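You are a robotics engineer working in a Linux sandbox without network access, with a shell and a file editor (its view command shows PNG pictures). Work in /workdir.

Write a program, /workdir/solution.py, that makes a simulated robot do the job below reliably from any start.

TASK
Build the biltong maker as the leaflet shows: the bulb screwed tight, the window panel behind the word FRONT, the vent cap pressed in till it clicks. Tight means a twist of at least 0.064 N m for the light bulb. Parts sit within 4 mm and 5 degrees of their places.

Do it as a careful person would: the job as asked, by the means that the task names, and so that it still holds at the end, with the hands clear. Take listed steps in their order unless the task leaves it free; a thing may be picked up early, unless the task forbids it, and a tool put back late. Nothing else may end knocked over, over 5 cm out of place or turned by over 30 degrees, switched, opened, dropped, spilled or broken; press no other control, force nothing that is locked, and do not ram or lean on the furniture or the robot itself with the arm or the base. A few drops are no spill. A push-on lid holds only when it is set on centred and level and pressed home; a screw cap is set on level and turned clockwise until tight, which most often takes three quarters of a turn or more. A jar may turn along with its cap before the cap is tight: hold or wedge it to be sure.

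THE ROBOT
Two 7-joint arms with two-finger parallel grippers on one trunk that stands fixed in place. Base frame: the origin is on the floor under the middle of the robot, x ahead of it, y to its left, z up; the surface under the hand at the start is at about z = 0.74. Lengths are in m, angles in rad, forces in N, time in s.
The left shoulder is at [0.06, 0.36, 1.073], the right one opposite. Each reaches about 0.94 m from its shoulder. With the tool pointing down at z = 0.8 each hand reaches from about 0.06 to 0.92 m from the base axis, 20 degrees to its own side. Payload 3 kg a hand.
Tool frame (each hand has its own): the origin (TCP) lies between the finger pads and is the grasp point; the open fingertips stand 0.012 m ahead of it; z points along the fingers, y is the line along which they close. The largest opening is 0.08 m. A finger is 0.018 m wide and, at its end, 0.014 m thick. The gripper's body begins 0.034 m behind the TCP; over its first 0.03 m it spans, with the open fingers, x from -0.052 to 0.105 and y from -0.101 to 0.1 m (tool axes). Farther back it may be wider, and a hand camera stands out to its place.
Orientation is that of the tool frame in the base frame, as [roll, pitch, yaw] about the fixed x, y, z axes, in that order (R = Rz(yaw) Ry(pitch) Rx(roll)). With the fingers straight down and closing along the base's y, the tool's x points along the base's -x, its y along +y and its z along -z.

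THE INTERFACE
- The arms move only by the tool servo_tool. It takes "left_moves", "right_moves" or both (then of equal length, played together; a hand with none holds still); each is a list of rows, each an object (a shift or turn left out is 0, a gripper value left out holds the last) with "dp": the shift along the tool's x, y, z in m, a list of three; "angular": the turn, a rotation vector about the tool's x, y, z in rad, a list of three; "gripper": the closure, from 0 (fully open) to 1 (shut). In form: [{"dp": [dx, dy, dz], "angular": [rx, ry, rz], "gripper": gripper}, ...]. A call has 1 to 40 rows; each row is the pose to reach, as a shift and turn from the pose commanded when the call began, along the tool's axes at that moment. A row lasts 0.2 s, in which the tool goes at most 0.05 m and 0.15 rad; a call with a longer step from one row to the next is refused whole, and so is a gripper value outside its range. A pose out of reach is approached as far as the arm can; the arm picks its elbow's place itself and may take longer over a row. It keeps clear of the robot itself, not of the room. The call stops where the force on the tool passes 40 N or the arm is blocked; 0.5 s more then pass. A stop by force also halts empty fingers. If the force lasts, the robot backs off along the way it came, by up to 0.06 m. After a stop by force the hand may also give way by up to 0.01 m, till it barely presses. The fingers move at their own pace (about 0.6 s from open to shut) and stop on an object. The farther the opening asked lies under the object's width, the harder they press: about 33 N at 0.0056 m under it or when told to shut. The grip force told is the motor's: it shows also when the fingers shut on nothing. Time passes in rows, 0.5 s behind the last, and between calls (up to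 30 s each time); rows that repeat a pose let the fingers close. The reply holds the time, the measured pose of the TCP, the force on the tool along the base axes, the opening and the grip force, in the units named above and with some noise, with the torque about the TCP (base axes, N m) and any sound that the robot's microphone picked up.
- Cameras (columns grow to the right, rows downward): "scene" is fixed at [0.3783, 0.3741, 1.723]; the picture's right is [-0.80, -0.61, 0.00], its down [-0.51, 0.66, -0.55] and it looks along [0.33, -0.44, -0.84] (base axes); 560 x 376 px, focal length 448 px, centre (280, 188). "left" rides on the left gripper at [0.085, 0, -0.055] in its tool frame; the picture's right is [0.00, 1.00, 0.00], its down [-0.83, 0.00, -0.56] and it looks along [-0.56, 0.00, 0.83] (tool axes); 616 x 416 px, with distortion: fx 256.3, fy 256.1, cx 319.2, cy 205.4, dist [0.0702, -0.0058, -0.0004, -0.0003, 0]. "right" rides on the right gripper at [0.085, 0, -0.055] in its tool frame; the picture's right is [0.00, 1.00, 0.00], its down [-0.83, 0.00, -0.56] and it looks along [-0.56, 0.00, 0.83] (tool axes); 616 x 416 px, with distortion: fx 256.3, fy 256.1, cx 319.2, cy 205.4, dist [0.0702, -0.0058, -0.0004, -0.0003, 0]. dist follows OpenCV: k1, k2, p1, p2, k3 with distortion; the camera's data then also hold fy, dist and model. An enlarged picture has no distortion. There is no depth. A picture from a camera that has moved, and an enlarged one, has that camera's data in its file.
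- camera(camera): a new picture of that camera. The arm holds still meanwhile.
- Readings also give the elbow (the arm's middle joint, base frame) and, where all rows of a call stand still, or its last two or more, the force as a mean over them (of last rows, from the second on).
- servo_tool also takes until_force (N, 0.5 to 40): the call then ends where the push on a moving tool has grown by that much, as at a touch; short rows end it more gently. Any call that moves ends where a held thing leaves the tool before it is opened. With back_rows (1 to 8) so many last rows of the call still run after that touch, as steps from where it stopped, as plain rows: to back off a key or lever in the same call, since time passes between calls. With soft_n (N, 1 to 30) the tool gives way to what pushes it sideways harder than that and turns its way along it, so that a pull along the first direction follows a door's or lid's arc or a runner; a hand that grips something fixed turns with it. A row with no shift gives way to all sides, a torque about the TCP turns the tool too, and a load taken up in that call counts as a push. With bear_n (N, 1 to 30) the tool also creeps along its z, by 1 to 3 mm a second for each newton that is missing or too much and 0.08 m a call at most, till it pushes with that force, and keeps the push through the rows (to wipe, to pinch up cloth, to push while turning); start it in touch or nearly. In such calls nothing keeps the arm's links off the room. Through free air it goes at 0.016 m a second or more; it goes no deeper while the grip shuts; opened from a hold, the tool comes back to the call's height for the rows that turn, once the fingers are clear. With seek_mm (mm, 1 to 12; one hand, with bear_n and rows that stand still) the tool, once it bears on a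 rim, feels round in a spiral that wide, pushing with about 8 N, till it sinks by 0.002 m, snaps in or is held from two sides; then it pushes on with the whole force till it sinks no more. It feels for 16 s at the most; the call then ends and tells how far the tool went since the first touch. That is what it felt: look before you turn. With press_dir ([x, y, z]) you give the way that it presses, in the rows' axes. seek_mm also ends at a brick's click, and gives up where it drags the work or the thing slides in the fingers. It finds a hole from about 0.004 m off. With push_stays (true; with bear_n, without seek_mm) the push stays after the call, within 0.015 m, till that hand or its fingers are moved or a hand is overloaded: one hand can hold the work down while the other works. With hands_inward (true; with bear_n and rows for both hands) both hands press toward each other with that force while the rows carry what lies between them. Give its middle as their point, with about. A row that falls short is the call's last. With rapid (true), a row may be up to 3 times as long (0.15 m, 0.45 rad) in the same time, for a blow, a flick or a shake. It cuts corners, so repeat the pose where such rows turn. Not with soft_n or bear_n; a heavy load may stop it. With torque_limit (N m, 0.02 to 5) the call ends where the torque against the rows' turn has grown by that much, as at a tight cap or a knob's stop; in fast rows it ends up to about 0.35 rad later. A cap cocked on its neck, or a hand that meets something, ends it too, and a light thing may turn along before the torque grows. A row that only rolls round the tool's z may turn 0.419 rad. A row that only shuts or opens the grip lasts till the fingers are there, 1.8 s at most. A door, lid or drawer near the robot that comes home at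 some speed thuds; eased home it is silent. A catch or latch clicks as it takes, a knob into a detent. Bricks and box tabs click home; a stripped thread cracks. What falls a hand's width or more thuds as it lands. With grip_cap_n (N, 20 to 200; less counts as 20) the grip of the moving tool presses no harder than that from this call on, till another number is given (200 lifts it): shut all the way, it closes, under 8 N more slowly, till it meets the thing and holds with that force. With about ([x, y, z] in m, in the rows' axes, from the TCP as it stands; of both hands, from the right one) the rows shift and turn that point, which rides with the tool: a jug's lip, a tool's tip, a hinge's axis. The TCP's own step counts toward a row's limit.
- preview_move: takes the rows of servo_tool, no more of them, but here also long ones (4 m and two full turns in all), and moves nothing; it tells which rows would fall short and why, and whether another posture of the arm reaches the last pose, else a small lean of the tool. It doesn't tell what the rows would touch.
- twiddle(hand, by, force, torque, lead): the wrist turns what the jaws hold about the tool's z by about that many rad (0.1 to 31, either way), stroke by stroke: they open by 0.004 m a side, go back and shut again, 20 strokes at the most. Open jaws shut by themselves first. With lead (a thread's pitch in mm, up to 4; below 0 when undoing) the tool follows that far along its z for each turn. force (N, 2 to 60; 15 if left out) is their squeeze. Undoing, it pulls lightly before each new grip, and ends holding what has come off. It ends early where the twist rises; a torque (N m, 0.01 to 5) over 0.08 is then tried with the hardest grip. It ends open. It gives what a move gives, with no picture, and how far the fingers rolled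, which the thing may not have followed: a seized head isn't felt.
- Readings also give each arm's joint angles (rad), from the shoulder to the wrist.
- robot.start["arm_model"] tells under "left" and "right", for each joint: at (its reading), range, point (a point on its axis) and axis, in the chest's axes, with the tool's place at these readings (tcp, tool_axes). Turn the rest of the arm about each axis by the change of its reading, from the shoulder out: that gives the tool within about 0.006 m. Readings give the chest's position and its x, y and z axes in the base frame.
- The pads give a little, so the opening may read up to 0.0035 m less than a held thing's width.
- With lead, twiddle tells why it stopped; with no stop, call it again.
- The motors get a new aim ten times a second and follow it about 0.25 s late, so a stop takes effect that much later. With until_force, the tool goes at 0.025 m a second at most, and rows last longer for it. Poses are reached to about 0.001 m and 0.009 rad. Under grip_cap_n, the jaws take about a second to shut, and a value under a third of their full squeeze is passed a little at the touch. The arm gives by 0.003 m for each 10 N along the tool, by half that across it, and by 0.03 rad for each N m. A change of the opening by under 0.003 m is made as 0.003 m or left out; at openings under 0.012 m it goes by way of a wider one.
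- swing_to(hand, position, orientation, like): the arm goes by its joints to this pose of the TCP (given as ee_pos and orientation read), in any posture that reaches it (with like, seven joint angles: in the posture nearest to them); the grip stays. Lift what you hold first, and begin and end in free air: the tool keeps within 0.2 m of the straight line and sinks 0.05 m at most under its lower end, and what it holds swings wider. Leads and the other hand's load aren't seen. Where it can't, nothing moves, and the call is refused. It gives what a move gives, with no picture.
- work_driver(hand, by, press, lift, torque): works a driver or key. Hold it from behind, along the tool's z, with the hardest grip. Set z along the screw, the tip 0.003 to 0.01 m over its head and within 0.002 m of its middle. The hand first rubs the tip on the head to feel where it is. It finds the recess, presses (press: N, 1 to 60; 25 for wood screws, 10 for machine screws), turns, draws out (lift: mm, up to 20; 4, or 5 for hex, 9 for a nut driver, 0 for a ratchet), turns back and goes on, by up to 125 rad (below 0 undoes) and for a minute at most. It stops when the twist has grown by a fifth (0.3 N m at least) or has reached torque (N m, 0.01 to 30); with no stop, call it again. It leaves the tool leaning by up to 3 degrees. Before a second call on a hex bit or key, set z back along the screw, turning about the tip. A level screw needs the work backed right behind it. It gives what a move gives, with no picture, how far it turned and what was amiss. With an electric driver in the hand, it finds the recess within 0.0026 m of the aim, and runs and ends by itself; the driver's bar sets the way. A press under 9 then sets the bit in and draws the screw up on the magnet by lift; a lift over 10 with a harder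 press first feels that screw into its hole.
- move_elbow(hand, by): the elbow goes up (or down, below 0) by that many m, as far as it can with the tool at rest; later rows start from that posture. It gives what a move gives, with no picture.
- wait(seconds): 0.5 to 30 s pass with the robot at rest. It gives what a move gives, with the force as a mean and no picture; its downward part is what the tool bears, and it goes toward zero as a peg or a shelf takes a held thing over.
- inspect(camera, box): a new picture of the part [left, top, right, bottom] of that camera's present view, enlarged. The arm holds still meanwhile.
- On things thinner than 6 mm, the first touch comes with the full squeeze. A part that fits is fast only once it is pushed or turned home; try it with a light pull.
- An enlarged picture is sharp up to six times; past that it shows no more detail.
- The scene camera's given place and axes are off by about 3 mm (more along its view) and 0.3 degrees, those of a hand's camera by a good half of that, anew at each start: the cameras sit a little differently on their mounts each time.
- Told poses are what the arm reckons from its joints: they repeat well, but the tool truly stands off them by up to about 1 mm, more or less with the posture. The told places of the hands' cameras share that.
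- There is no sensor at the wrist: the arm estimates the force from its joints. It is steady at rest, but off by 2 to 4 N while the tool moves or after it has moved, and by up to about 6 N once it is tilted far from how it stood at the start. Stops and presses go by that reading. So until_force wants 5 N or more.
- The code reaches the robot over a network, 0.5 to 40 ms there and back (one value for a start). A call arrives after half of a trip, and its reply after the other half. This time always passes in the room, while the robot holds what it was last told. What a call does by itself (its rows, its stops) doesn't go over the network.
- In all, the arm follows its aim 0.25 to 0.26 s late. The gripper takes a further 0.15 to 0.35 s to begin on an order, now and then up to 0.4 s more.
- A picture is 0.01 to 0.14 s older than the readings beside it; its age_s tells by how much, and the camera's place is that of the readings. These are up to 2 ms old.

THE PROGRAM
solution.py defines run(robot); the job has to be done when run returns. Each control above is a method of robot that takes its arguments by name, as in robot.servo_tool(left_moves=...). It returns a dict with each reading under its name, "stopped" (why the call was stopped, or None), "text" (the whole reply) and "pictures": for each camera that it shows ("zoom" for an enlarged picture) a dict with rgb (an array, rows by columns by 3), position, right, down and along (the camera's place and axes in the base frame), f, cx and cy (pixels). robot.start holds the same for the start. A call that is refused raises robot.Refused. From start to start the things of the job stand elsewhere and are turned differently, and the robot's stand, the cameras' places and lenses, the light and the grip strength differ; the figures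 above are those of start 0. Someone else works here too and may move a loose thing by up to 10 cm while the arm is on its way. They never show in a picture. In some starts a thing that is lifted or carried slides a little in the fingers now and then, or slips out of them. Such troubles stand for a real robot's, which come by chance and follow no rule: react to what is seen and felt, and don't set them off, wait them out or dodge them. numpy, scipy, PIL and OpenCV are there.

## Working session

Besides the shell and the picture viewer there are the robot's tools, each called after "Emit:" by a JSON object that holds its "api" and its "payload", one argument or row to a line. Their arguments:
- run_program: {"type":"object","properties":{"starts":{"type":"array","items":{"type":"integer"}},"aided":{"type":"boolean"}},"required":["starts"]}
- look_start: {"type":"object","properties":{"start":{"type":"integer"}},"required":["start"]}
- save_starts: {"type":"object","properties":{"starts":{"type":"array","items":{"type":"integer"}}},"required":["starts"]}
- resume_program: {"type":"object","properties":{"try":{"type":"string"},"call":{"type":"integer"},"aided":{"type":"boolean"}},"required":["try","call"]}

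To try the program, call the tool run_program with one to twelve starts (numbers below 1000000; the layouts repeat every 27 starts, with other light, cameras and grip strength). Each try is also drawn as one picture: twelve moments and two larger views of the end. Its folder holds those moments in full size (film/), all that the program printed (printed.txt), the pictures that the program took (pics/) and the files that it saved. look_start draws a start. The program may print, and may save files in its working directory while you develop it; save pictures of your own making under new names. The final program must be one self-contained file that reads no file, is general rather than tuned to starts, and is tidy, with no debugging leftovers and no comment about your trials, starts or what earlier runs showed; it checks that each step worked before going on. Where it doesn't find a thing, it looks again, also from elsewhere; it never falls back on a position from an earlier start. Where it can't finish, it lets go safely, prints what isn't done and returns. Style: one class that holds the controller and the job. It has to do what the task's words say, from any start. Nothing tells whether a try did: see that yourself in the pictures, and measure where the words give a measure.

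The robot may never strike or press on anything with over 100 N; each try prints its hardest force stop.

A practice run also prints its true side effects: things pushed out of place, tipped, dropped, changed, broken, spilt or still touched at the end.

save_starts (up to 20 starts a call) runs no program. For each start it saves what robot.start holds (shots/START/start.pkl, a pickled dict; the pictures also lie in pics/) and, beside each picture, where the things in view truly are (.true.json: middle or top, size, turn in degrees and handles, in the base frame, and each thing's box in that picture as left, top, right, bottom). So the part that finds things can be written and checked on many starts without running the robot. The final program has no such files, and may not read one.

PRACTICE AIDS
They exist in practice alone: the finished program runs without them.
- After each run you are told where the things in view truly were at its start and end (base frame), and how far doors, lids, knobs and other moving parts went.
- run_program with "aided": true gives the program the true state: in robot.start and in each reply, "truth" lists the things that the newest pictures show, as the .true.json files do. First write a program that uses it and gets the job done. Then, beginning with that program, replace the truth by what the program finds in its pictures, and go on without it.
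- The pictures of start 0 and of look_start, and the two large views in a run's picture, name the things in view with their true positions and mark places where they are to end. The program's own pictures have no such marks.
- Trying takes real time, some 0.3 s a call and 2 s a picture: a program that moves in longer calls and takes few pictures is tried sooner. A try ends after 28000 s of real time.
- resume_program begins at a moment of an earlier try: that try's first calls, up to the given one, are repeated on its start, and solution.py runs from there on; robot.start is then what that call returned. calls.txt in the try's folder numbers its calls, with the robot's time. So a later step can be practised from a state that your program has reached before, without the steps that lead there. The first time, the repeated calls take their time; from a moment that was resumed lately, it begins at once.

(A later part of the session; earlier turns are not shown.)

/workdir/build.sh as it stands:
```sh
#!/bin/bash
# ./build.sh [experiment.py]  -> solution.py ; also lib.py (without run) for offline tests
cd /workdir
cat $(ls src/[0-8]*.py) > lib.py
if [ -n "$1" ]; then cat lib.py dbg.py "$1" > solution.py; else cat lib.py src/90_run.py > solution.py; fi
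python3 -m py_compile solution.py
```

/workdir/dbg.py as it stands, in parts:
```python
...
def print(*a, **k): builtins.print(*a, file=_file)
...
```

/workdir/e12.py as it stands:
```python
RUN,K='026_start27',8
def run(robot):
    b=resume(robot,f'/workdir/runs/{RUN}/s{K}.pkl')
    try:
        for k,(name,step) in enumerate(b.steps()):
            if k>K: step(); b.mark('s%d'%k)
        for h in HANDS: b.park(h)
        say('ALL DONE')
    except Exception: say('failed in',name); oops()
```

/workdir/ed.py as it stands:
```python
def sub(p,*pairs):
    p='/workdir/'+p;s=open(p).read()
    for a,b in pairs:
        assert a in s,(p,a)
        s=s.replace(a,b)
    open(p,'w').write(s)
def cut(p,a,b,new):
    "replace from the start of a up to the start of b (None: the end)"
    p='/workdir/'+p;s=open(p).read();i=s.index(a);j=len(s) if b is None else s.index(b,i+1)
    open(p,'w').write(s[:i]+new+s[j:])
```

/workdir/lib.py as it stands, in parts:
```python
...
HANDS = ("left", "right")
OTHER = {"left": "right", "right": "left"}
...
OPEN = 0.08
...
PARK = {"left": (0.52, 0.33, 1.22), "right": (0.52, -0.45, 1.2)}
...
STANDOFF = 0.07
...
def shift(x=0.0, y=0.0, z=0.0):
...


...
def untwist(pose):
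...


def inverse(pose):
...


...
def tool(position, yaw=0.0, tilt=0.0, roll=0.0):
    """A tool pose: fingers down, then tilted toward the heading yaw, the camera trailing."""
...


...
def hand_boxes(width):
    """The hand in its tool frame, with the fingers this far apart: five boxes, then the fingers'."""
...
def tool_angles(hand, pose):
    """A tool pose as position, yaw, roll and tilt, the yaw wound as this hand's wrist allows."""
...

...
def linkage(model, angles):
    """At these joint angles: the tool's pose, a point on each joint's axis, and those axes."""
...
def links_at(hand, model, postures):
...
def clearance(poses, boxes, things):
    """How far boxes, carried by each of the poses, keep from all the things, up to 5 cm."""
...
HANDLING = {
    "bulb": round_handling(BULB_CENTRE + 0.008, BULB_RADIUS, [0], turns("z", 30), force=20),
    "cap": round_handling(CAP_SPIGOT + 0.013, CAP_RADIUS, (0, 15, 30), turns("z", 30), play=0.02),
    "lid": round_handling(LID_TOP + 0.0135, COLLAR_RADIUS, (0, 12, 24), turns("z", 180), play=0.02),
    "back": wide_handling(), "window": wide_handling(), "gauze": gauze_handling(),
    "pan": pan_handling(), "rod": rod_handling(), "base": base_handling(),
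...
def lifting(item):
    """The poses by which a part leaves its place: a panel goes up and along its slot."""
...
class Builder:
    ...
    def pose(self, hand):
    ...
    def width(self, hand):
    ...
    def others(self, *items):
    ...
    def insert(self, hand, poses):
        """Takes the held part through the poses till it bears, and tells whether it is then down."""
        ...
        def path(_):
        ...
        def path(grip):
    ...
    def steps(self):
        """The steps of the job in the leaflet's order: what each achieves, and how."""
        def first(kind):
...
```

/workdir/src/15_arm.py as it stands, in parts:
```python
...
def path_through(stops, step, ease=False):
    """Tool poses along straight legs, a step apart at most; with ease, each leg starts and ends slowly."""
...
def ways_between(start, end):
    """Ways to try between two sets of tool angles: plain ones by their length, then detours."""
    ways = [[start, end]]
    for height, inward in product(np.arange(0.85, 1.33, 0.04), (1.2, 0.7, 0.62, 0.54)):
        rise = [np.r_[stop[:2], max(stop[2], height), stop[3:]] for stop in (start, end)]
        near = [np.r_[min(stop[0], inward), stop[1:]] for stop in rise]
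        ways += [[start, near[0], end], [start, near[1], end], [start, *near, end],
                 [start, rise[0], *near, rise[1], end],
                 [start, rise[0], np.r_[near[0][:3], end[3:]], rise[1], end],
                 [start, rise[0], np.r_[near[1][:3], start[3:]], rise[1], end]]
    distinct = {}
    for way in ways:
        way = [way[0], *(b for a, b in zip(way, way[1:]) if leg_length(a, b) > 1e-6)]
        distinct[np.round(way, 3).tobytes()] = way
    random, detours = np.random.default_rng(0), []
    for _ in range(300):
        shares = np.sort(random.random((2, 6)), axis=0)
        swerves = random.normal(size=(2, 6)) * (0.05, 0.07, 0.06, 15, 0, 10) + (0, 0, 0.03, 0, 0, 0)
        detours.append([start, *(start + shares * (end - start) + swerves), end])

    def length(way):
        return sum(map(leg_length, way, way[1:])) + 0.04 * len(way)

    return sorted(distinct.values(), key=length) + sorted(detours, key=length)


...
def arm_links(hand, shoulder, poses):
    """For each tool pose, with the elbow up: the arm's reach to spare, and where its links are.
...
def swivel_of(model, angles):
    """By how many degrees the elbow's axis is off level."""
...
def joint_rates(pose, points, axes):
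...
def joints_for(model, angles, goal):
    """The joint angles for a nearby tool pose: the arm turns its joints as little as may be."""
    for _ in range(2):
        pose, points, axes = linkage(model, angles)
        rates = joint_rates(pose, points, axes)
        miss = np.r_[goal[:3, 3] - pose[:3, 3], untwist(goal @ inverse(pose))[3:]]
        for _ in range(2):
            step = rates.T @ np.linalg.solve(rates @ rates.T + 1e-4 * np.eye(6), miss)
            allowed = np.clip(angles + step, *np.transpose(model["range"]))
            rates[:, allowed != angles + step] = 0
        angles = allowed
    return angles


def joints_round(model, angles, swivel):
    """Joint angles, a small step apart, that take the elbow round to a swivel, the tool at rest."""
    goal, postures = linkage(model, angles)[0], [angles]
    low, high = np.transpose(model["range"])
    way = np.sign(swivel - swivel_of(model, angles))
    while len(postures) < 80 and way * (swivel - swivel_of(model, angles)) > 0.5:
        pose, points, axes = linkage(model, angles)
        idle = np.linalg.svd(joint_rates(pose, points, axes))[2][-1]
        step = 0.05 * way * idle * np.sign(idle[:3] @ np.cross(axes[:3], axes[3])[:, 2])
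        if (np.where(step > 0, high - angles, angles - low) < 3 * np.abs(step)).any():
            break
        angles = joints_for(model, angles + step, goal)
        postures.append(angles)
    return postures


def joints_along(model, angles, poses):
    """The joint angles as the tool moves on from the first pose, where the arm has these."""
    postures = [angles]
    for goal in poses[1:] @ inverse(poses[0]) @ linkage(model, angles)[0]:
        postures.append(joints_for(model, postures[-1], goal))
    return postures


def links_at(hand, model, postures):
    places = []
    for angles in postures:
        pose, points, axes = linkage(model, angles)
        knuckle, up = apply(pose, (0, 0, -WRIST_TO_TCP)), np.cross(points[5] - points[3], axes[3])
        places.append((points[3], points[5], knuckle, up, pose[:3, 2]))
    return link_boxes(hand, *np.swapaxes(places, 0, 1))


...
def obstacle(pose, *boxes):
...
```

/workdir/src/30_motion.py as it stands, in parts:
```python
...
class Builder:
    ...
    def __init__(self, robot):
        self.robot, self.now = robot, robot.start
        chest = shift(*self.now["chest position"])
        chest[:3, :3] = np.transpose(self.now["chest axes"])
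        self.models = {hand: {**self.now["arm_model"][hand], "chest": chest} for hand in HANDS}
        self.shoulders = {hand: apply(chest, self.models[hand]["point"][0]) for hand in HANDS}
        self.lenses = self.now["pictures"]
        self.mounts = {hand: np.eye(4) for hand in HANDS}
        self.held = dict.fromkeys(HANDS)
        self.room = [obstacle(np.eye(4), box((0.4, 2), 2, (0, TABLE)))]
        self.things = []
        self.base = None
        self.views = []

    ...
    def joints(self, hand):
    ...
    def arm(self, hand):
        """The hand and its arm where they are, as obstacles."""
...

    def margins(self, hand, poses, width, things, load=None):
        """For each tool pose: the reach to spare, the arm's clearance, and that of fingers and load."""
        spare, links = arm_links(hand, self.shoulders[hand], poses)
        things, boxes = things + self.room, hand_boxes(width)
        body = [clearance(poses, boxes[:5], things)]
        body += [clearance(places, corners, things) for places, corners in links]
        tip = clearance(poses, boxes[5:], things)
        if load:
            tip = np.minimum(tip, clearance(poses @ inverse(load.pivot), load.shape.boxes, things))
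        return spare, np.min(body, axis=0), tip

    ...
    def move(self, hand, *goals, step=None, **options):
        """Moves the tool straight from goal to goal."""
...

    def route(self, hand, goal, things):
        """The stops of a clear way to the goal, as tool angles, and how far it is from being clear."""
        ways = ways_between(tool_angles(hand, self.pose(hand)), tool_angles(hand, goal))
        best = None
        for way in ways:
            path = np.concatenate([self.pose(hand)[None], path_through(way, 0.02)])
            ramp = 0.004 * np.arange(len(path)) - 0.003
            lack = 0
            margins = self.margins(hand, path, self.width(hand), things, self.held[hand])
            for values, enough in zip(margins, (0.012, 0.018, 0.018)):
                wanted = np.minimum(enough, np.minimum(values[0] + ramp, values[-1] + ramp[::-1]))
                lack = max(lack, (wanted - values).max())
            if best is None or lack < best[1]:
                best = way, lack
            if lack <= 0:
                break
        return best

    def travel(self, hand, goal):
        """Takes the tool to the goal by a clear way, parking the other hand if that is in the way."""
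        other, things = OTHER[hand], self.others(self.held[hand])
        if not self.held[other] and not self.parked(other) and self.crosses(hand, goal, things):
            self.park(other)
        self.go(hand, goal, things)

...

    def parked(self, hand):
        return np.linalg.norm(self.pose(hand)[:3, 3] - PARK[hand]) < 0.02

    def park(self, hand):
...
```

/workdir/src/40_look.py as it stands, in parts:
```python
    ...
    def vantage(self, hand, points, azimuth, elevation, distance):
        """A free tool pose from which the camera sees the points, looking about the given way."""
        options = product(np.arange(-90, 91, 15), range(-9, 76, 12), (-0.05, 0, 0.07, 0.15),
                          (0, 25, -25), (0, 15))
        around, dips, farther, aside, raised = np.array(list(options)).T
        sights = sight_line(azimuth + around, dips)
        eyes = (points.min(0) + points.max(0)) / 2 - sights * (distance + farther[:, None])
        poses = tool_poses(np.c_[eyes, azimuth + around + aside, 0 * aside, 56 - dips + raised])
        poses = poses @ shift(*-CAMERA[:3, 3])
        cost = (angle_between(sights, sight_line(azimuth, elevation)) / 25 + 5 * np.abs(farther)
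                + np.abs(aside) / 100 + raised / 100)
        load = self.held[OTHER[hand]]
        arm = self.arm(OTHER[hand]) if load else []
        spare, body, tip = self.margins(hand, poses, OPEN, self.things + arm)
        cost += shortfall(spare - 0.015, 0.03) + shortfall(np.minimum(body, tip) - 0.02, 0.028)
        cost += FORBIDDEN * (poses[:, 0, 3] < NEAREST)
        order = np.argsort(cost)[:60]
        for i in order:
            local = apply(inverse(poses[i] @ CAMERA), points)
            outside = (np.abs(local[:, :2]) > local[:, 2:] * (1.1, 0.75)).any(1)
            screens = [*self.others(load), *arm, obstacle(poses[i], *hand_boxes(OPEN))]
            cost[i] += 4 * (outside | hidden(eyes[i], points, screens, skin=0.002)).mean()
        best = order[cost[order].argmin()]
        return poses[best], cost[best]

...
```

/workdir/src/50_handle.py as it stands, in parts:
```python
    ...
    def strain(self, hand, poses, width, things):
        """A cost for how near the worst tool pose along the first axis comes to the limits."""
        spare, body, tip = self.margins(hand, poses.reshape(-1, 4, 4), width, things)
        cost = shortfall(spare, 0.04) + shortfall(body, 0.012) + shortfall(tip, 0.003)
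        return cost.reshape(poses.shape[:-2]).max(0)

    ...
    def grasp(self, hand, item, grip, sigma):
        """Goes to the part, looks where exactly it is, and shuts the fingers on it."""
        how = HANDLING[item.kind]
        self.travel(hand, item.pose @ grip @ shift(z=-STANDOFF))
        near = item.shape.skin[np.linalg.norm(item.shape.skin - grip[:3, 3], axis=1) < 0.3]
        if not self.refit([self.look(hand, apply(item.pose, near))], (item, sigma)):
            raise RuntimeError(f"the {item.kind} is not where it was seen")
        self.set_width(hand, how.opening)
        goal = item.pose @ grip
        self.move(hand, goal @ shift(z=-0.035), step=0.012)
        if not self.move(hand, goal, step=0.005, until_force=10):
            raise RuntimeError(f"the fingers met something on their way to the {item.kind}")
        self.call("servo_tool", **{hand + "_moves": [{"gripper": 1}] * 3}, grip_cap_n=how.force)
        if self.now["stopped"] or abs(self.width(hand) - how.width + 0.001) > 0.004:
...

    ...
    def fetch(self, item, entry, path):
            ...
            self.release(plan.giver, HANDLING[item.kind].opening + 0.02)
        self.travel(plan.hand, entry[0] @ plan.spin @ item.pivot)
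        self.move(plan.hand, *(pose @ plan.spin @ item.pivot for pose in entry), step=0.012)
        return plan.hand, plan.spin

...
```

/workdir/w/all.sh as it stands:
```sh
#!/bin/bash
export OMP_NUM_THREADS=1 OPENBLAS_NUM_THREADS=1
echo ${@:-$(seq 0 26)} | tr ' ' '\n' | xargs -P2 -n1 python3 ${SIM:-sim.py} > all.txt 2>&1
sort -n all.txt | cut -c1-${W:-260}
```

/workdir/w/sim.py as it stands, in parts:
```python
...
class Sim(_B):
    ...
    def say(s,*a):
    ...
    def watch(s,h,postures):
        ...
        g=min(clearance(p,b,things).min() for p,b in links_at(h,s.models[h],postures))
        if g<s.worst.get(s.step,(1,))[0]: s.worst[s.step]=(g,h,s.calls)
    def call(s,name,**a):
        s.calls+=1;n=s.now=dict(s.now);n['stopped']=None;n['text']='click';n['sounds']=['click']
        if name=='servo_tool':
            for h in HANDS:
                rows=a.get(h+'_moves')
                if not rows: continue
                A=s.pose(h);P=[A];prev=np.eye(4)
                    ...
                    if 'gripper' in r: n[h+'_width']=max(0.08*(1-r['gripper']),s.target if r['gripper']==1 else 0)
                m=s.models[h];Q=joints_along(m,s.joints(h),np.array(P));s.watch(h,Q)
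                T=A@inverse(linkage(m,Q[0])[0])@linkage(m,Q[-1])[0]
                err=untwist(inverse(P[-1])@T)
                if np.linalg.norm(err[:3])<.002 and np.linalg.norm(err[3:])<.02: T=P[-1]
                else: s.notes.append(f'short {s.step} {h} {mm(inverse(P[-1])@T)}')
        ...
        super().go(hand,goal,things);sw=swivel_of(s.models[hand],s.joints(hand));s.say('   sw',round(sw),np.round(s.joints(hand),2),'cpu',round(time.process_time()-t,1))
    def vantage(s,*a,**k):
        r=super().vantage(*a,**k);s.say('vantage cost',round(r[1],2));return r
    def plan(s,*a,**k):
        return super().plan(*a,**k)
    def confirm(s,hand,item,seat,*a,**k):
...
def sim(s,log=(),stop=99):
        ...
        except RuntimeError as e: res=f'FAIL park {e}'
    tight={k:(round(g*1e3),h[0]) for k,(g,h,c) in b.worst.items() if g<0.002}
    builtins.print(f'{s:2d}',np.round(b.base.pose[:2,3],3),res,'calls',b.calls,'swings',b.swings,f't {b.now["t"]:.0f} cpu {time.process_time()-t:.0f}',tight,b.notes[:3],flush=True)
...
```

```bash
cd /workdir/w && python3 - <<'E'
import sys; sys.path.insert(0,'..')
from ed import *
sub('sim.py',("""        if g<s.worst.get(s.step,(1,))[0]: s.worst[s.step]=(g,h,s.calls)
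""","""        if g<s.worst.get(s.step,(1,))[0]:
            names=[t.kind for t in s.others(s.held[h])]+['table','room','stand','HAND','WRIST','ARM']
            L=links_at(h,s.models[h],postures);c=min((clearance(p,b,[t]).min(),n,ln) for t,n in zip(things,names) for (p,b),ln in zip(L,('wrist','arm')))
            who=sys._getframe(4).f_code.co_name
            s.worst[s.step]=(g,f'{h[0]}.{c[2]}-{c[1]}@{who}',s.calls)
            if g<0: s.say('TIGHT',round(g*1e3),s.worst[s.step][1],np.round(tool_angles(h,linkage(s.models[h],postures[-1])[0]),2),np.round(tool_angles(OTHER[h],s.pose(OTHER[h])),2))
"""),("(round(g*1e3),h[0])","f'{g*1e3:.0f} {h}'"),("<.002 and","<.005 and"))
E
export OMP_NUM_THREADS=1 OPENBLAS_NUM_THREADS=1; (python3 sim.py 5 - 4 7 > s1.txt & python3 sim.py 2 - 6 7 >s2.txt; wait; cat s1.txt s2.txt | sed 's/  */ /g; s/\[ /[/g' | cut -c1-200)
```

```text
 go left [0.7 0.1 1.06 -90. 0. 29. ] -> [0.52 0.33 1.22 0. 0. -0. ]
 swing left 0
 sw -2 [0.18 -0.31 -0.1 2.02 -0.03 1.43 0.09] cpu 0.1
 go right [0.65 -0.12 0.94 90. 0. -0. ] -> [0.53 0.26 1.02 2. -1.7 45. ]
 swing right 8
 sw -1 [1.04 0.62 -0.03 1.47 -0.93 0.82 1.55] cpu 0.3
 go right [0.51 0.27 1.22 2. -1.7 45. ] -> [0.73 -0.22 1.11 90. -15. 45. ]
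 sw -6 [0.36 0.31 -0.36 1.72 1.03 1.12 -2.12] cpu 0.2
 vantage cost 1.02
 go left [0.52 0.33 1.22 0. 0. 0. ] -> [0.62 0.02 1.06 -45. 0. 29. ]
 sw -1 [0.43 0.15 0.11 2.08 0.26 0.43 -0.46] cpu 0.1
 vantage cost 0.12
 go left [0.62 0.02 1.06 -45. 0. 29. ] -> [0.77 0.08 1.06 -90. 0. 29. ]
 sw -7 [0.13 0.64 0.2 1.27 0.41 1.13 -1.44] cpu 0.1
 go right [0.66 -0.22 1.04 0. 0. 15. ] -> [0.52 -0.45 1.2 0. 0. -0. ]
 swing right 0
 sw 4 [0.1 -0.3 -0.25 2.05 -0.08 1.38 -0.13] cpu 0.1
 go left [0.45 -0.09 1.03 -5.01 -0.15 40.98] -> [0.7 0.22 1.03 2. -1.7 -0. ]
 swing left 2
 swing left 0
 sw 8 [0.56 0.37 -0.4 1.71 0.19 1.09 0.13] cpu 0.1
 go left [0.63 0.22 1.21 2. -1.7 0. ] -> [0.68 0.05 1.01 -180. 5. -0. ]
 sw 1 [0.47 0.48 -0.02 1.57 0.1 1.06 -2.74] cpu 0.1
 vantage cost 1.36
 go right [0.52 -0.45 1.2 0. 0. -0. ] -> [0.65 -0.12 1.13 75. 0. 32. ]
 sw -1 [0.47 0.11 -0.18 1.9 0.63 0.92 -1.35] cpu 0.1
 vantage cost 1.39
 go right [0.65 -0.12 1.13 75. -0. 32. ] -> [0.47 -0.02 1.02 15. 0. 41. ]
 swing right -10
 swing right -5
 swing right 0
 sw 0 [0.57 -0.09 0.06 2.48 -1.27 0.25 1.55] cpu 0.2
 5 [0.695 -0.12 ] ok calls 299 swings 28 t 598 cpu 46 {4: (-105, 'r'), 7: (-15, 'l')} ['short 5 left [-1.8 -1.2 -0.2]mm [0.03 -0.12 0. ]deg', 'short 6 left [-1.7 1.6 0.9]mm [0.01 -0.03 -0.01]deg', 'sh
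 go left [0.63 -0.12 1.04 -90. -0.5 -0. ] -> [0.52 0.33 1.22 0. 0. -0. ]
 swing left -8
 sw -2 [0.18 -0.31 -0.1 2.02 -0.03 1.43 0.09] cpu 0.2
 go right [0.62 -0.32 1.06 90. 0. 29. ] -> [0.62 0.15 1.03 -16. -1.7 15. ]
 sw -3 [0.85 0.68 -0.09 1.21 -0.2 1.16 1.13] cpu 0.1
 go right [0.57 0.17 1.22 -16. -1.7 15. ] -> [0.65 -0.29 1.02 0. 5. 15. ]
 sw -2 [0.53 0.1 -0.42 2.19 0.17 0.59 0.01] cpu 0.4
 vantage cost 1.73
 go left [0.52 0.33 1.22 0. 0. -0. ] -> [0.61 -0.13 1.13 -100. 0. 32. ]
 sw -4 [0.5 0.43 0.15 1.44 0.5 1.07 -1.31] cpu 0.1
 vantage cost 2.99
 go left [0.61 -0.13 1.13 -100. 0. 32. ] -> [0.45 -0.09 1.03 -5. 0. 41. ]
 sw 1 [1.22 0.06 -0.3 2.23 -1.02 0.58 1.64] cpu 0.1
 go right [0.63 -0.22 1.04 0. 0. 15. ] -> [0.52 -0.45 1.2 0. 0. -0. ]
 sw 11 [0.49 -0.36 -0.58 2.05 -0.2 1.4 -0.03] cpu 0.1
 go left [0.45 -0.09 1.03 -5. 0. 41. ] -> [0.73 0.23 1.03 -16. -1.7 -0. ]
 swing left 0
 sw 9 [0.47 0.47 -0.35 1.55 0.2 1.16 -0.21] cpu 0.1
 go left [0.66 0.26 1.21 -16. -1.7 -0. ] -> [0.68 0.05 1.01 -180. 5. -0. ]
 sw -1 [0.43 0.48 0.03 1.57 0.07 1.06 -2.72] cpu 0.1
 vantage cost 1.36
 go right [0.52 -0.45 1.2 0. 0. -0. ] -> [0.65 -0.12 1.13 75. 0. 32. ]
 sw -5 [0.93 0.14 -0.67 1.89 0.7 0.96 -1.39] cpu 0.1
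 vantage cost 1.35
 go right [0.65 -0.12 1.13 75. -0. 32. ] -> [0.47 -0.02 1.02 15. 0. 41. ]
 sw -2 [0.27 -0.09 0.36 2.48 -1.24 0.22 1.53] cpu 0.1
 2 [0.695 -0.12 ] ok calls 308 swings 24 t 611 cpu 55 {4: (-9, 'l'), 6: (-40, 'r'), 7: (-15, 'l')} ['short 8 left [-1.1 2.1 0.5]mm [0.15 -0.03 -0. ]deg', 'short 8 left [2.3 -1.1 -1.5]mm [0.1 -0.06 -0.Traceback (most recent call last):
  File "<stdin>", line 3, in <module>
  File "/workdir/w/../ed.py", line 2, in sub
    p='/workdir/'+p;s=open(p).read()
                      ~~~~^^^
FileNotFoundError: [Errno 2] No such file or directory: '/workdir/sim.py'
```

```bash
cd /workdir && python3 - <<'E'
from ed import *
sub('w/sim.py',("""        if g<s.worst.get(s.step,(1,))[0]: s.worst[s.step]=(g,h,s.calls)
""","""        if g<s.worst.get(s.step,(1,))[0]:
            names=[t.kind for t in s.others(s.held[h])]+['table','room','stand','HAND','WRIST','ARM']
            L=links_at(h,s.models[h],postures);c=min((clearance(p,b,[t]).min(),n,ln) for t,n in zip(things,names) for (p,b),ln in zip(L,('wrist','arm')))
            who=sys._getframe(4).f_code.co_name
            s.worst[s.step]=(g,f'{h[0]}.{c[2]}-{c[1]}@{who}',s.calls)
            if g<0: s.say('TIGHT',round(g*1e3),s.worst[s.step][1],np.round(tool_angles(h,linkage(s.models[h],postures[-1])[0]),2),np.round(tool_angles(OTHER[h],s.pose(OTHER[h])),2))
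"""),("(round(g*1e3),h[0])","f'{g*1e3:.0f} {h}'"),("<.002 and","<.005 and"))
E
cd w; export OMP_NUM_THREADS=1 OPENBLAS_NUM_THREADS=1; (python3 sim.py 5 - 4 7 > s1.txt & python3 sim.py 2 - 4 6 7 >s2.txt; wait; cat s1.txt s2.txt | grep "TIGHT\|calls" | sed 's/  */ /g; s/\[ /[/g' | cut -c1-200)
```

```text
 TIGHT -105 r.wrist-ARM@fetch [0.51 0.27 1.22 1.99 -1.69 44.99] [0.52 0.33 1.22 0. 0. 0. ]
 TIGHT -17 l.arm-WRIST@insert [0.68 -0.02 0.99 -179.76 0.04 -0.22] [0.47 -0.02 1.02 15. 0. 41. ]
 TIGHT -17 l.arm-WRIST@insert [0.68 -0.02 0.96 -179.76 0.04 0.08] [0.47 -0.02 1.02 15. 0. 41. ]
 5 [0.695 -0.12 ] ok calls 300 swings 29 t 600 cpu 46 {4: '-105 r.wrist-ARM@fetch', 7: '-17 l.arm-WRIST@insert'} []
 TIGHT -9 l.arm-room@fetch [0.57 0.33 1.22 -15.86 -1.87 30.01] [0.65 -0.12 0.94 90. 0. -0. ]
 TIGHT -18 r.wrist-HAND@advance [0.62 0.15 1.03 -15.95 -1.7 14.91] [0.52 0.33 1.22 0. 0. -0. ]
 TIGHT -18 r.wrist-HAND@grasp [0.62 0.15 1.03 -15.95 -1.7 14.91] [0.52 0.33 1.22 0. 0. -0. ]
 TIGHT -40 r.wrist-WRIST@fetch [0.57 0.17 1.22 -15.95 -1.7 14.91] [0.52 0.33 1.22 0. 0. -0. ]
 TIGHT -14 l.arm-WRIST@insert [0.68 -0.02 0.99 -179.79 -0.07 -0.29] [0.47 -0.02 1.02 15. 0. 41. ]
 TIGHT -15 l.arm-WRIST@insert [0.68 -0.02 0.96 -179.79 -0.07 0.01] [0.47 -0.02 1.02 15. 0. 41. ]
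 TIGHT -15 l.arm-WRIST@release [0.68 -0.02 1.03 -179.79 -0.07 0.01] [0.47 -0.02 1.02 15. 0. 41. ]
 2 [0.695 -0.12 ] ok calls 307 swings 23 t 610 cpu 55 {4: '-9 l.arm-room@fetch', 6: '-40 r.wrist-WRIST@fetch', 7: '-15 l.arm-WRIST@release'} []
```

```bash
cd /workdir && python3 - <<'E'
from ed import *
sub('src/30_motion.py',
("""        self.held = dict.fromkeys(HANDS)
""","""        self.held = dict.fromkeys(HANDS)
        self.courses = {hand: [] for hand in HANDS}
"""),
("""    def margins(self,""",'''    def arm_at(self, hand, *poses):
        """The hand and its arm at each of the tool poses, with the elbow up, as obstacles."""
        poses = np.array(poses)
        parts = [(poses, hand_boxes(OPEN)), *arm_links(hand, self.shoulders[hand], poses)[1]]
        return [obstacle(place, *boxes) for places, boxes in parts for place in places]

    def margins(self,'''))
cut('src/30_motion.py','    def travel(self','    def parked(self','''    def travel(self, hand, *course):
        """Takes the tool to the first pose of a course, ready to go on straight through the rest."""
        other, things = OTHER[hand], self.others(self.held[hand])
        self.courses[hand] = course
        if not self.held[other] and not self.parked(other) and self.crosses(hand, course, things):
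            self.park(other)
        self.go(hand, course[0], things)
        if len(course) > 1:
            path = self.path_to(hand, *(tool_angles(hand, pose) for pose in course[1:]))
            self.swing(hand, self.best_swing(hand, path, things + self.arm(other), 10)[2])

    def crosses(self, hand, course, things):
        """Whether the way to a course, or the course itself, leads close by the other arm."""
        way, _ = self.route(hand, course[0], things)
        path = self.path_to(hand, *way, *(tool_angles(hand, pose) for pose in course))
        _, *alone = self.margins(hand, path, OPEN, [], self.held[hand])
        _, *beside = self.margins(hand, path, OPEN, self.arm(OTHER[hand]), self.held[hand])
        return (np.array(beside) < np.minimum(alone, 0.03)).any()

    def go(self, hand, goal, things):
        things = things + self.arm(OTHER[hand])
        way, lack = self.route(hand, goal, things)
        if lack > 0.01:
            raise RuntimeError(f"the {hand} hand finds no clear way")
        for stop in way[1:]:
            self.advance(hand, stop, things)
        miss = untwist(inverse(goal) @ self.pose(hand))
        if np.linalg.norm(miss[:3]) > 0.01 or np.linalg.norm(miss[3:]) > 0.08:
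            raise RuntimeError(f"the {hand} hand fell short of its goal")

    def advance(self, hand, end, things):
        """Goes one leg of a way, in parts if the elbow would else drift into something."""
        path = self.path_to(hand, end)
        cost, lack, swing = self.best_swing(hand, path, things, 30)
        if cost > 0.003 and len(path) > 6:
            self.advance(hand, (tool_angles(hand, path[0]) + end) / 2, things)
            self.advance(hand, end, things)
        elif lack > 0.02:
            raise RuntimeError(f"the {hand} elbow finds no clear way")
        else:
            self.swing(hand, swing)
            if not self.move(hand, path[-1]):
                raise RuntimeError(f"the {hand} hand met something on its way")

    def best_swing(self, hand, path, things, swivel_left):
        """How to swing the elbow so that it stays clear, though it drifts round, along the path.

        It gives a cost, the clearance or reach that is still lacking, and the joint angles to pass.
        At the path's end the elbow should be no farther round than swivel_left.
        """
        def gaps(links):
            return np.min([clearance(places, boxes, things + self.room) for places, boxes in links], 0)

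        model, options = self.models[hand], []
        wanted = np.minimum(gaps(arm_links(hand, self.shoulders[hand], path)[1]) - 0.004, 0.025)
        for swivel in (swivel_of(model, self.joints(hand)), 0, 8, -8, 16, -16, 28, -28):
            swing = joints_round(model, self.joints(hand), swivel)
            postures, miss = joints_along(model, swing[-1], path)
            before, after = (gaps(links_at(hand, model, part)) for part in (swing, postures))
            lack = max(min(before[0], wanted[0]) - before.min(), (wanted - after).max(), miss - 0.002, 0)
            drift = max(abs(swivel_of(model, postures[-1])) - swivel_left, 0)
            options.append((lack + drift / 2000, lack, swing))
            if options[-1][0] < 0.001:
                break
        return min(options, key=lambda option: option[0])

    def swing(self, hand, postures):
        """Swings the elbow through the postures, in steps so small that the tool keeps its place."""
        place = {"position": self.now[hand + "_ee_pos"], "orientation": self.now[hand + "_orientation"]}
        for angles in postures[:0:-12][::-1]:
            self.call("swing_to", hand=hand, like=angles.tolist(), **place)

''')
sub('src/30_motion.py',
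("""            path = np.concatenate([self.pose(hand)[None], path_through(way, 0.02)])
""","""            path = self.path_to(hand, *way)
"""),
("""    def route(self,""",'''    def path_to(self, hand, *stops):
        """The tool's pose, and from there on the poses by which it passes the stops."""
        here = self.pose(hand)
        return np.concatenate([here[None], path_through([tool_angles(hand, here), *stops], 0.02)])

    def route(self,'''))
cut('src/15_arm.py','def joints_along(','def links_at(','''def joints_along(model, angles, poses):
    """The joint angles as the tool moves on from the first pose, and by how much it falls short."""
    postures, miss = [angles], 0
    for goal in poses[1:] @ inverse(poses[0]) @ linkage(model, angles)[0]:
        postures.append(joints_for(model, postures[-1], goal))
        error = untwist(inverse(goal) @ linkage(model, postures[-1])[0])
        miss = max(miss, np.linalg.norm(error * (1, 1, 1, 0.2, 0.2, 0.2)))
    return postures, miss


''')
sub('src/15_arm.py',("""    for _ in range(2):
        pose, points, axes = linkage(model, angles)
        rates = joint_rates(pose, points, axes)
        miss = np.r_[goal[:3, 3] - pose[:3, 3], untwist(goal @ inverse(pose))[3:]]
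""","""    for _ in range(8):
        pose, points, axes = linkage(model, angles)
        rates = joint_rates(pose, points, axes)
        miss = np.r_[goal[:3, 3] - pose[:3, 3], untwist(goal @ inverse(pose))[3:]]
        if np.abs(miss).max() < 0.001:
            break
"""))
sub('src/40_look.py',("""        arm = self.arm(OTHER[hand]) if load else []
        spare, body, tip = self.margins(hand, poses, OPEN, self.things + arm)
""","""        arm = self.arm(OTHER[hand]) if load else []
        ahead = self.arm_at(OTHER[hand], *self.courses[OTHER[hand]][-2:]) if load else []
        spare, body, tip = self.margins(hand, poses, OPEN, self.things + arm + ahead)
"""))
sub('src/50_handle.py',
("""        spare, body, tip = self.margins(hand, poses.reshape(-1, 4, 4), width, things)
""","""        things = things + self.arm_at(OTHER[hand], tool(PARK[OTHER[hand]]))
        spare, body, tip = self.margins(hand, poses.reshape(-1, 4, 4), width, things)
"""),
("""        self.travel(hand, item.pose @ grip @ shift(z=-STANDOFF))
""","""        onward = [] if self.held[OTHER[hand]] else lifting(item) @ grip
        self.travel(hand, item.pose @ grip @ shift(z=-STANDOFF), item.pose @ grip, *onward)
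"""),
("""        self.travel(plan.hand, entry[0] @ plan.spin @ item.pivot)
        self.move(plan.hand, *(pose @ plan.spin @ item.pivot for pose in entry), step=0.012)
""","""        course = np.array(entry + path[-1:]) @ plan.spin @ item.pivot
        self.travel(plan.hand, *course, course[-1] @ shift(z=-STANDOFF))
        self.move(plan.hand, *course[:-1], step=0.012)
"""))
sub('w/sim.py',("Q=joints_along(m,s.joints(h),np.array(P))","Q=joints_along(m,s.joints(h),np.array(P))[0]"))
E
./build.sh e12.py; cd w; ./all.sh
```

```text
 0 [ 0.695 -0.12 ] ok calls 304 swings 17 t 609 cpu 40 {} ['short 12 left [ 1.4 -4.6 -4. ]mm [-0.09 -0.    0.05]deg', 'short 12 left [-1.9  4.1  4. ]mm [ 0.06 -0.02 -0.03]deg']
 1 [0.745 0.03 ] ok calls 260 swings 13 t 535 cpu 37 {} ['short 10 left [ 5.6  0.9 -1.6]mm [0.01 0.01 0.  ]deg', 'short 11 left [-5.5 -0.9  1.6]mm [-0.01 -0.01  0.  ]deg', 'short 11 left [ 6.   0.8 -2.3]mm [ 0.02  0.01 -0.  ]deg']
 2 [ 0.695 -0.12 ] ok calls 307 swings 21 t 611 cpu 62 {} ['short 11 right [1.9 5.  0.1]mm [ 0.23  0.21 -0.  ]deg', 'short 12 left [ 1.6 -4.4 -3.9]mm [-0.06 -0.21 -0.11]deg', 'short 12 left [-2.1  4.2  3.8]mm [0.03 0.2  0.13]deg']
 3 [ 0.695 -0.12 ] ok calls 285 swings 20 t 577 cpu 38 {} ['short 12 left [ 1.9 -3.3 -3.3]mm [-0.31 -0.03  0.14]deg']
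 4 [ 0.719 -0.07 ] ok calls 281 swings 8 t 580 cpu 34 {6: '-17 r.wrist-WRIST@grasp'} ['short 11 right [ 2.2  5.5 -0.6]mm [ 0.34  0.02 -0.  ]deg']
 5 [ 0.695 -0.12 ] ok calls 277 swings 13 t 551 cpu 50 {} ['short 11 right [ 2.   4.7 -0.4]mm [ 0.21  0.02 -0.  ]deg']
 6 [0.769 0.03 ] FAIL 11 the right elbow finds no clear way calls 268 swings 14 t 553 cpu 34 {} ['short 9 left [ 0.3 -5.5 -2.4]mm [-0.06 -0.23 -0.03]deg', 'short 9 left [-0.4  7.8  0.8]mm [ 0.18  0.2  -0.  ]deg', 'short 10 right [-1.6  4.2 -3.2]mm [ 0.19 -0.03
 7 [ 0.775 -0.07 ] ok calls 308 swings 14 t 620 cpu 37 {6: '-21 r.wrist-WRIST@grasp'} ['short 8 left [ 5.  -3.2 -0.3]mm [-0.34 -0.28 -0.  ]deg', 'short 11 right [-0.2  5.  -0.2]mm [ 0.15  0.05 -0.02]deg', 'short 11 right [ 0.1 -5.1  0.2]mm [-0.17 -0.05  0.05]d
 8 [ 0.695 -0.02 ] FAIL 6 the left hand finds no clear way calls 119 swings 6 t 230 cpu 28 {} []
 9 [ 0.781 -0.07 ] FAIL 6 there is no way to get the gauze to its place calls 144 swings 3 t 270 cpu 16 {} []
10 [ 0.767 -0.12 ] ok calls 310 swings 17 t 609 cpu 39 {} ['short 7 left [ 5.5 -2.  -0.7]mm [-0.37 -0.01  0.14]deg', 'short 7 left [-5.5  1.5 -0.6]mm [ 0.31 -0.01 -0.  ]deg', 'short 13 right [-2.9  3.9 -1.6]mm [ 0.2   0.07 -0.04]deg']
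11 [0.765 0.03 ] FAIL 11 the right elbow finds no clear way calls 263 swings 24 t 539 cpu 34 {} ['short 10 right [-1.7  4.3 -2.4]mm [ 0.14  0.08 -0.11]deg', 'short 10 right [ 2.4 -4.2  3.2]mm [-0.16 -0.08  0.16]deg', 'short 11 right [ 0.2  6.1 -1.7]mm [ 0.09  
12 [ 0.745 -0.02 ] ok calls 279 swings 11 t 581 cpu 32 {} ['short 7 right [ 4.9  4.8 -0.8]mm [ 0.31 -0.03 -0.  ]deg', 'short 7 left [ 4.7  1.8 -0.1]mm [-0.05 -0.07 -0.  ]deg', 'short 8 left [-4.9 -1.7 -0.4]mm [-0.02  0.19 -0.  ]deg']
13 [ 0.745 -0.07 ] ok calls 287 swings 6 t 588 cpu 33 {6: '-18 r.wrist-WRIST@grasp'} []
14 [ 0.719 -0.02 ] ok calls 286 swings 24 t 564 cpu 39 {} ['short 7 left [ 7.4 -1.   0. ]mm [0.   0.08 0.  ]deg', 'short 8 left [-7.5 -0.6  0.2]mm [ 0.   -0.08 -0.  ]deg', 'short 8 left [4.8 3.5 0.7]mm [-0.12  0.01  0.07]deg']
15 [ 0.767 -0.12 ] ok calls 347 swings 25 t 693 cpu 40 {} ['short 6 left [ 3.4 -4.5 -1.3]mm [-0.23 -0.11  0.15]deg', 'short 7 right [-2.2  4.3 -1.7]mm [ 0.19 -0.09 -0.04]deg', 'short 9 right [ 1.  -4.9  1. ]mm [-0.16  0.06  0.  ]deg']
16 [ 0.745 -0.02 ] ok calls 271 swings 1 t 564 cpu 32 {6: '-16 r.wrist-WRIST@grasp'} ['short 7 left [ 3.3 -4.8  0.1]mm [ 0.07 -0.18 -0.01]deg', 'short 7 right [ 2.9  4.5 -1.2]mm [-0.06 -0.07  0.04]deg', 'short 8 left [-4.1  4.2 -0.5]mm [-0.11  0.17  0.  ]deg']
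17 [0.695 0.03 ] ok calls 283 swings 18 t 590 cpu 50 {} ['short 8 left [ 4.7  0.6 -1.7]mm [ 0.07  0.03 -0.01]deg', 'short 9 left [-3.9 -3.7  1.7]mm [-0.05  0.06  0.03]deg', 'short 10 right [-0.7  4.4 -3.7]mm [ 0.22 -0.11 -0.03]deg']
18 [ 0.745 -0.07 ] ok calls 287 swings 7 t 591 cpu 32 {4: '1 l.wrist-WRIST@fetch', 6: '-19 r.wrist-WRIST@grasp'} ['short 7 right [ 4.6  1.1 -2.2]mm [ 0.13 -0.29  0.03]deg']
19 [ 0.695 -0.02 ] ok calls 256 swings 10 t 522 cpu 34 {} ['short 8 right [ 4.9 -1.2  0.3]mm [-0.15 -0.22  0.01]deg', 'short 9 right [-5.5  1.4 -0.6]mm [0.21 0.25 0.  ]deg', 'short 10 right [-0.2  4.1 -3.7]mm [ 0.26 -0.03 -0.1 ]deg']
20 [ 0.695 -0.02 ] FAIL 6 the left hand finds no clear way calls 135 swings 5 t 267 cpu 25 {} []
21 [ 0.745 -0.02 ] ok calls 278 swings 15 t 580 cpu 33 {} ['short 6 right [ 4.7 -1.7  0.5]mm [ 0.12 -0.08  0.01]deg', 'short 7 right [-3.7  6.6 -0.3]mm [-0.05  0.21 -0.  ]deg', 'short 7 right [ 0.5 -4.9  1.5]mm [-0.06 -0.15  0.05]deg']
22 [0.695 0.03 ] ok calls 284 swings 17 t 589 cpu 38 {} ['short 9 left [ 6.   0.4 -2. ]mm [ 0.16  0.08 -0.06]deg', 'short 11 left [-6.7  0.8 -0.8]mm [-0.22  0.06 -0.  ]deg', 'short 11 right [ 6.3  6.3 -2.6]mm [ 0.28  0.1  -0.13]deg']
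23 [ 0.745 -0.02 ] ok calls 274 swings 8 t 574 cpu 31 {6: '-22 l.wrist-WRIST@fetch'} ['short 7 left [ 5.3 -2.3 -0. ]mm [-0.03 -0.09 -0.01]deg', 'short 8 left [-5.7  1.6 -0.2]mm [-0.   0.1  0. ]deg', 'short 12 right [ 5.1 -1.5 -0.9]mm [ 0.06 -0.1  -0.01]deg']
24 [ 0.695 -0.12 ] ok calls 281 swings 22 t 568 cpu 35 {} ['short 8 left [ 6.4 -3.  -1. ]mm [-0.52 -0.37  0.  ]deg', 'short 10 left [-5.   0.4  1. ]mm [ 0.08  0.08 -0.19]deg', 'short 10 right [ 5.2 -1.3 -1.7]mm [ 0.05 -0.18  0.15]deg']
25 [ 0.745 -0.02 ] ok calls 261 swings 1 t 555 cpu 33 {} ['short 7 right [ 2.7  4.8 -1.1]mm [-0.14 -0.    0.1 ]deg', 'short 11 right [ 4.9 -2.2  0.4]mm [ 0.17  0.3  -0.02]deg']
26 [ 0.745 -0.12 ] FAIL 7 the left elbow finds no clear way calls 183 swings 17 t 361 cpu 19 {} []
```

```bash
cd /workdir && python3 - <<'E'
from ed import *
sub('w/sim.py',("T=A@inverse(linkage(m,Q[0])[0])@linkage(m,Q[-1])[0]","T=linkage(m,Q[-1])[0]@inverse(linkage(m,Q[0])[0])@A"),("<.005 and","<.003 and"),
("    def vantage(","""    def best_swing(s,hand,path,*a):
        r=super().best_swing(hand,path,*a)
        if r[0]>.003: s.say('  best_swing',hand,len(path),np.round(r[:2],3),np.round(s.joints(hand),2),'miss',round(joints_along(s.models[hand],r[2][-1],path)[1],3),np.round(tool_angles(hand,path[-1]),2))
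        return r
    def route(s,hand,goal,things):
        r=super().route(hand,goal,things)
        if r[1]>0:
            path=s.path_to(hand,*r[0]);m=s.margins(hand,path,s.width(hand),things,s.held[hand])
            s.say('  route lack',round(r[1],3),np.round(r[0][1:-1],2).tolist(),*[np.round(v[::3]*1e3).astype(int) for v in m])
        return r
    def vantage("""),
("        return super().plan(*a,**k)","        p=super().plan(*a,**k);g=lambda G:np.round(np.r_[G[:3,3]*1e3,tool_angles('right',G)[3:]]).astype(int).tolist();s.say('PLAN',a[0].kind,round(p.cost,2),p.giver,g(p.first),p.hand,g(p.grip));return p"))
E
cd w; export OMP_NUM_THREADS=1 OPENBLAS_NUM_THREADS=1; ( (python3 sim.py 6 - 11; python3 sim.py 26 - 7) > s1.txt & (python3 sim.py 8 - 6; python3 sim.py 9 - 6) >s2.txt; wait; cat s1.txt s2.txt | sed 's/  */ /g; s/\[ /[/g' | cut -c1-330)
```

```text
 PLAN lid 0.45 right [0, 0, 34, 0, 0, 24] right [0, 0, 34, 0, 0, 24]
 go left [0.76 0.03 1.04 -90. 10. -0. ] -> [0.52 0.33 1.22 0. 0. -0. ]
 sw -4 [0.36 -0.33 -0.24 2.01 -0.08 1.45 0.14] cpu 0.1
 go right [0.52 -0.07 1.07 55. -0. 53. ] -> [0.86 -0.29 0.84 -8. 0. 24. ]
 sw 25 [2.86 -1.03 -2.63 1.32 -0.91 0.59 0.76] cpu 0.1
 best_swing right 8 [0.012 0. ] [2.86 -1.03 -2.63 1.32 -0.91 0.59 0.76] miss 0.0 [0.89 -0.29 0.82 -8. 0. 24. ]
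 go right [0.89 -0.29 0.82 -8. 0. 24. ] -> [0.77 0.03 1.06 0. 0. 24. ]
 best_swing right 18 [0.1 0.076] [2.17 -0.3 -2.01 2.06 -0.67 0.62 0.72] miss 0.078 [0.77 0.03 1.06 0. 0. 24. ]
 best_swing right 10 [0.109 0.084] [2.66 -0.54 -2.16 1.74 -0.86 0.85 0.94] miss 0.086 [0.77 0.03 1.06 0. 0. 24. ]
 best_swing right 6 [0.187 0.182] [2.85 -0.74 -2.11 1.5 -1.01 1.02 1. ] miss 0.184 [0.77 0.03 1.06 0. 0. 24. ]
 6 [0.769 0.03 ] FAIL 11 the right elbow finds no clear way calls 268 swings 14 t 553 cpu 33 {} []
 PLAN gauze 1.16 left [-45, 6, 214, 0, 0, 30] right [45, 5, 219, 180, 0, 15]
 go right [0.79 -0.22 1.03 180. 0. -0. ] -> [0.52 -0.45 1.2 0. 0. -0. ]
 sw 4 [0.07 -0.3 -0.22 2.05 -0.07 1.39 -0.14] cpu 0.1
 go left [0.49 -0.13 1.03 -30. 0. 41. ] -> [0.75 0.18 1.02 -7. -1.7 30. ]
 sw 6 [-2.62 -0.36 2.86 1.92 0.13 0.35 0.06] cpu 0.1
 go left [0.72 0.19 1.21 -7. -1.7 30. ] -> [0.55 0.04 1.06 -90. 0. 30. ]
 sw 0 [-2.35 -0. 2.82 2.16 0.65 0.83 -1.51] cpu 0.1
 go right [0.52 -0.45 1.2 0. 0. -0. ] -> [0.55 -0.06 1.14 90. -0. 15. ]
 sw 0 [0.53 -0.05 -0.05 1.99 0.26 1.09 -1.2 ] cpu 0.1
 go left [0.55 0.08 1.12 -90. 0. 30. ] -> [0.52 0.33 1.22 0. 0. -0. ]
 best_swing left 32 [0.033 0.033] [-2.39 0.11 2.79 2.13 0.55 0.96 -1.45] miss 0.0 [0.52 0.33 1.22 0. 0. -0. ]
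 best_swing left 17 [0.031 0.031] [-2.39 0.11 2.79 2.13 0.55 0.96 -1.45] miss 0.0 [0.53 0.2 1.17 -45. 0. 15. ]
 best_swing left 9 [0.012 0.012] [-2.39 0.11 2.79 2.13 0.55 0.96 -1.45] miss 0.0 [0.54 0.14 1.15 -67.5 -0. 22.5 ]
 best_swing left 5 [0.012 0.012] [-2.43 0.2 2.82 2.2 0.41 0.9 -1.2 ] miss 0.0 [0.54 0.14 1.15 -67.5 -0. 22.5 ]
 best_swing left 9 [0.031 0.031] [-2.49 0.27 2.86 2.24 0.27 0.9 -0.95] miss 0.0 [0.53 0.2 1.17 -45. 0. 15. ]
 best_swing left 5 [0.024 0.024] [-2.49 0.27 2.86 2.24 0.27 0.9 -0.95] miss 0.0 [0.54 0.17 1.16 -56.25 -0. 18.75]
26 [0.745 -0.12 ] FAIL 7 the left elbow finds no clear way calls 183 swings 17 t 361 cpu 18 {} []
 PLAN gauze 0.68 left [-45, 6, 219, 0, 0, 15] left [-45, 6, 219, 0, 0, 15]
 go left [0.63 -0.02 1.04 -90. -0.5 -0. ] -> [0.73 0.18 1.03 18. -1.7 15. ]
 sw 7 [0.59 0.37 -0.34 1.75 -0. 0.81 0.61] cpu 0.1
 route lack 0.013 [[0.54, -0.19, 1.25, 0.0, 5.0, 15.0]] [109 104 94 79 59 36 9 8 17 20 19] [50 50 50 50 50 50 50 50 50 50 50] [50 16 21 26 31 37 44 37 37 37 37]
 go right [0.62 -0.22 1.06 90. 0. 29. ] -> [0.52 -0.45 1.2 0. 0. -0. ]
 sw 7 [0.26 -0.32 -0.39 2.06 -0.12 1.39 -0.09] cpu 0.1
 go left [0.68 0.16 1.22 18. -1.7 15. ] -> [0.65 -0.19 1.02 0. 5. 15. ]
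 route lack 0.013 [[0.54, -0.19, 1.25, 0.0, 5.0, 15.0]] [109 104 94 79 59 36 9 8 17 20 19] [50 50 50 50 50 50 47 34 34 40 50] [50 16 21 26 31 37 44 37 37 37 37]
 8 [0.695 -0.02 ] FAIL 6 the left hand finds no clear way calls 119 swings 6 t 230 cpu 28 {} []
 PLAN gauze 102.35 left [-45, 6, 219, 0, 0, 45] right [45, 5, 214, 180, 0, 0]
 9 [0.781 -0.07 ] FAIL 6 there is no way to get the gauze to its place calls 144 swings 3 t 270 cpu 16 {} []
```

```bash
cd /workdir && python3 - <<'E'
from ed import *
cut('src/15_arm.py','def joints_round(','def joints_along(','''def joints_round(model, angles, third):
    """Joint angles, a small step apart, that swing the elbow round till the third joint has this angle.

    The tool stays where it is. With that joint at zero, the elbow is on top.
    """
    goal, postures = linkage(model, angles)[0], [angles]
    low, high = np.transpose(model["range"])
    way = np.sign(third - angles[2])
    while len(postures) < 80 and way * (third - angles[2]) > 0.02:
        idle = np.linalg.svd(joint_rates(*linkage(model, angles)))[2][-1]
        step = 0.05 * way * idle * np.sign(idle[2])
        if abs(idle[2]) < 0.1 or (np.where(step > 0, high - angles, angles - low) < 3 * np.abs(step)).any():
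            break
        angles = joints_for(model, angles + step, goal)
        postures.append(angles)
    return postures


''')
sub('src/30_motion.py',
("""        for swivel in (swivel_of(model, self.joints(hand)), 0, 8, -8, 16, -16, 28, -28):
            swing = joints_round(model, self.joints(hand), swivel)
""","""        for third in (self.joints(hand)[2], 0, 0.3, -0.3, 0.6, -0.6, 0.9, -0.9):
            swing = joints_round(model, self.joints(hand), third)
"""),
("""            drift = max(abs(swivel_of(model, postures[-1])) - swivel_left, 0)
""","""            drift = max(abs(swivel_of(model, postures[-1])) - swivel_left, 40 * (abs(postures[-1][2]) - 1), 0)
"""))
sub('src/15_arm.py',("(1.2, 0.7, 0.62, 0.54))","(1.2, 0.7, 0.62, 0.54, 0.47))"))
E
./build.sh e12.py; cd w; cat > t5.py <<'E'
from sim import *
def why(b,item,way,things):
    p=b.plan(item,way,things);how=HANDLING[item.kind]
    builtins.print(' cost',round(p.cost,2),p.giver,np.round(tool_angles('right',p.first),3),p.hand,np.round(tool_angles('right',p.grip),3))
    for nm,h,Ps in(('take',p.giver,np.array([item.pose@p.first@shift(z=-STANDOFF),item.pose@p.first,*(lifting(item)@p.first)])),('put',p.hand,np.array(way)@p.spin@p.grip)):
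        m=b.margins(h,Ps,how.opening,things);builtins.print('   ',nm,h,[np.round(x*1e3).astype(int).tolist() for x in m],np.round(tool_angles(h,Ps[-1]),2))
if __name__=='__main__':
    s,k=map(int,sys.argv[1:3]);b=sim(s,stop=k-1)
    def f(item,entry,path): why(b,item,entry+path,b.others(item));sys.exit()
    b.fetch=f;b.steps()[k][1]()
E
python3 t5.py 9 6
```

```text
 9 [ 0.781 -0.07 ] ok calls 144 swings 3 t 270 cpu 15 {} []
 cost 102.35 left [-0.045  0.006  0.219  0.     0.    45.   ] right [  0.045   0.005   0.214 180.      0.     -0.   ]
    take left [[38, 34, 36, 68], [46, 8, 37, 50], [50, 50, 50, 50]] [ 0.69  0.17  1.22  9.   -1.7  45.  ]
    put right [[19, 23, 21, 21, 21, 7, 9, 11, 11, 11], [50, 46, 43, 43, 43, 42, 32, 18, 16, 13], [23, 9, 9, 9, 9, 9, 9, 8, 8, 8]] [  0.83  -0.17   0.97 180.     0.    -0.  ]
```

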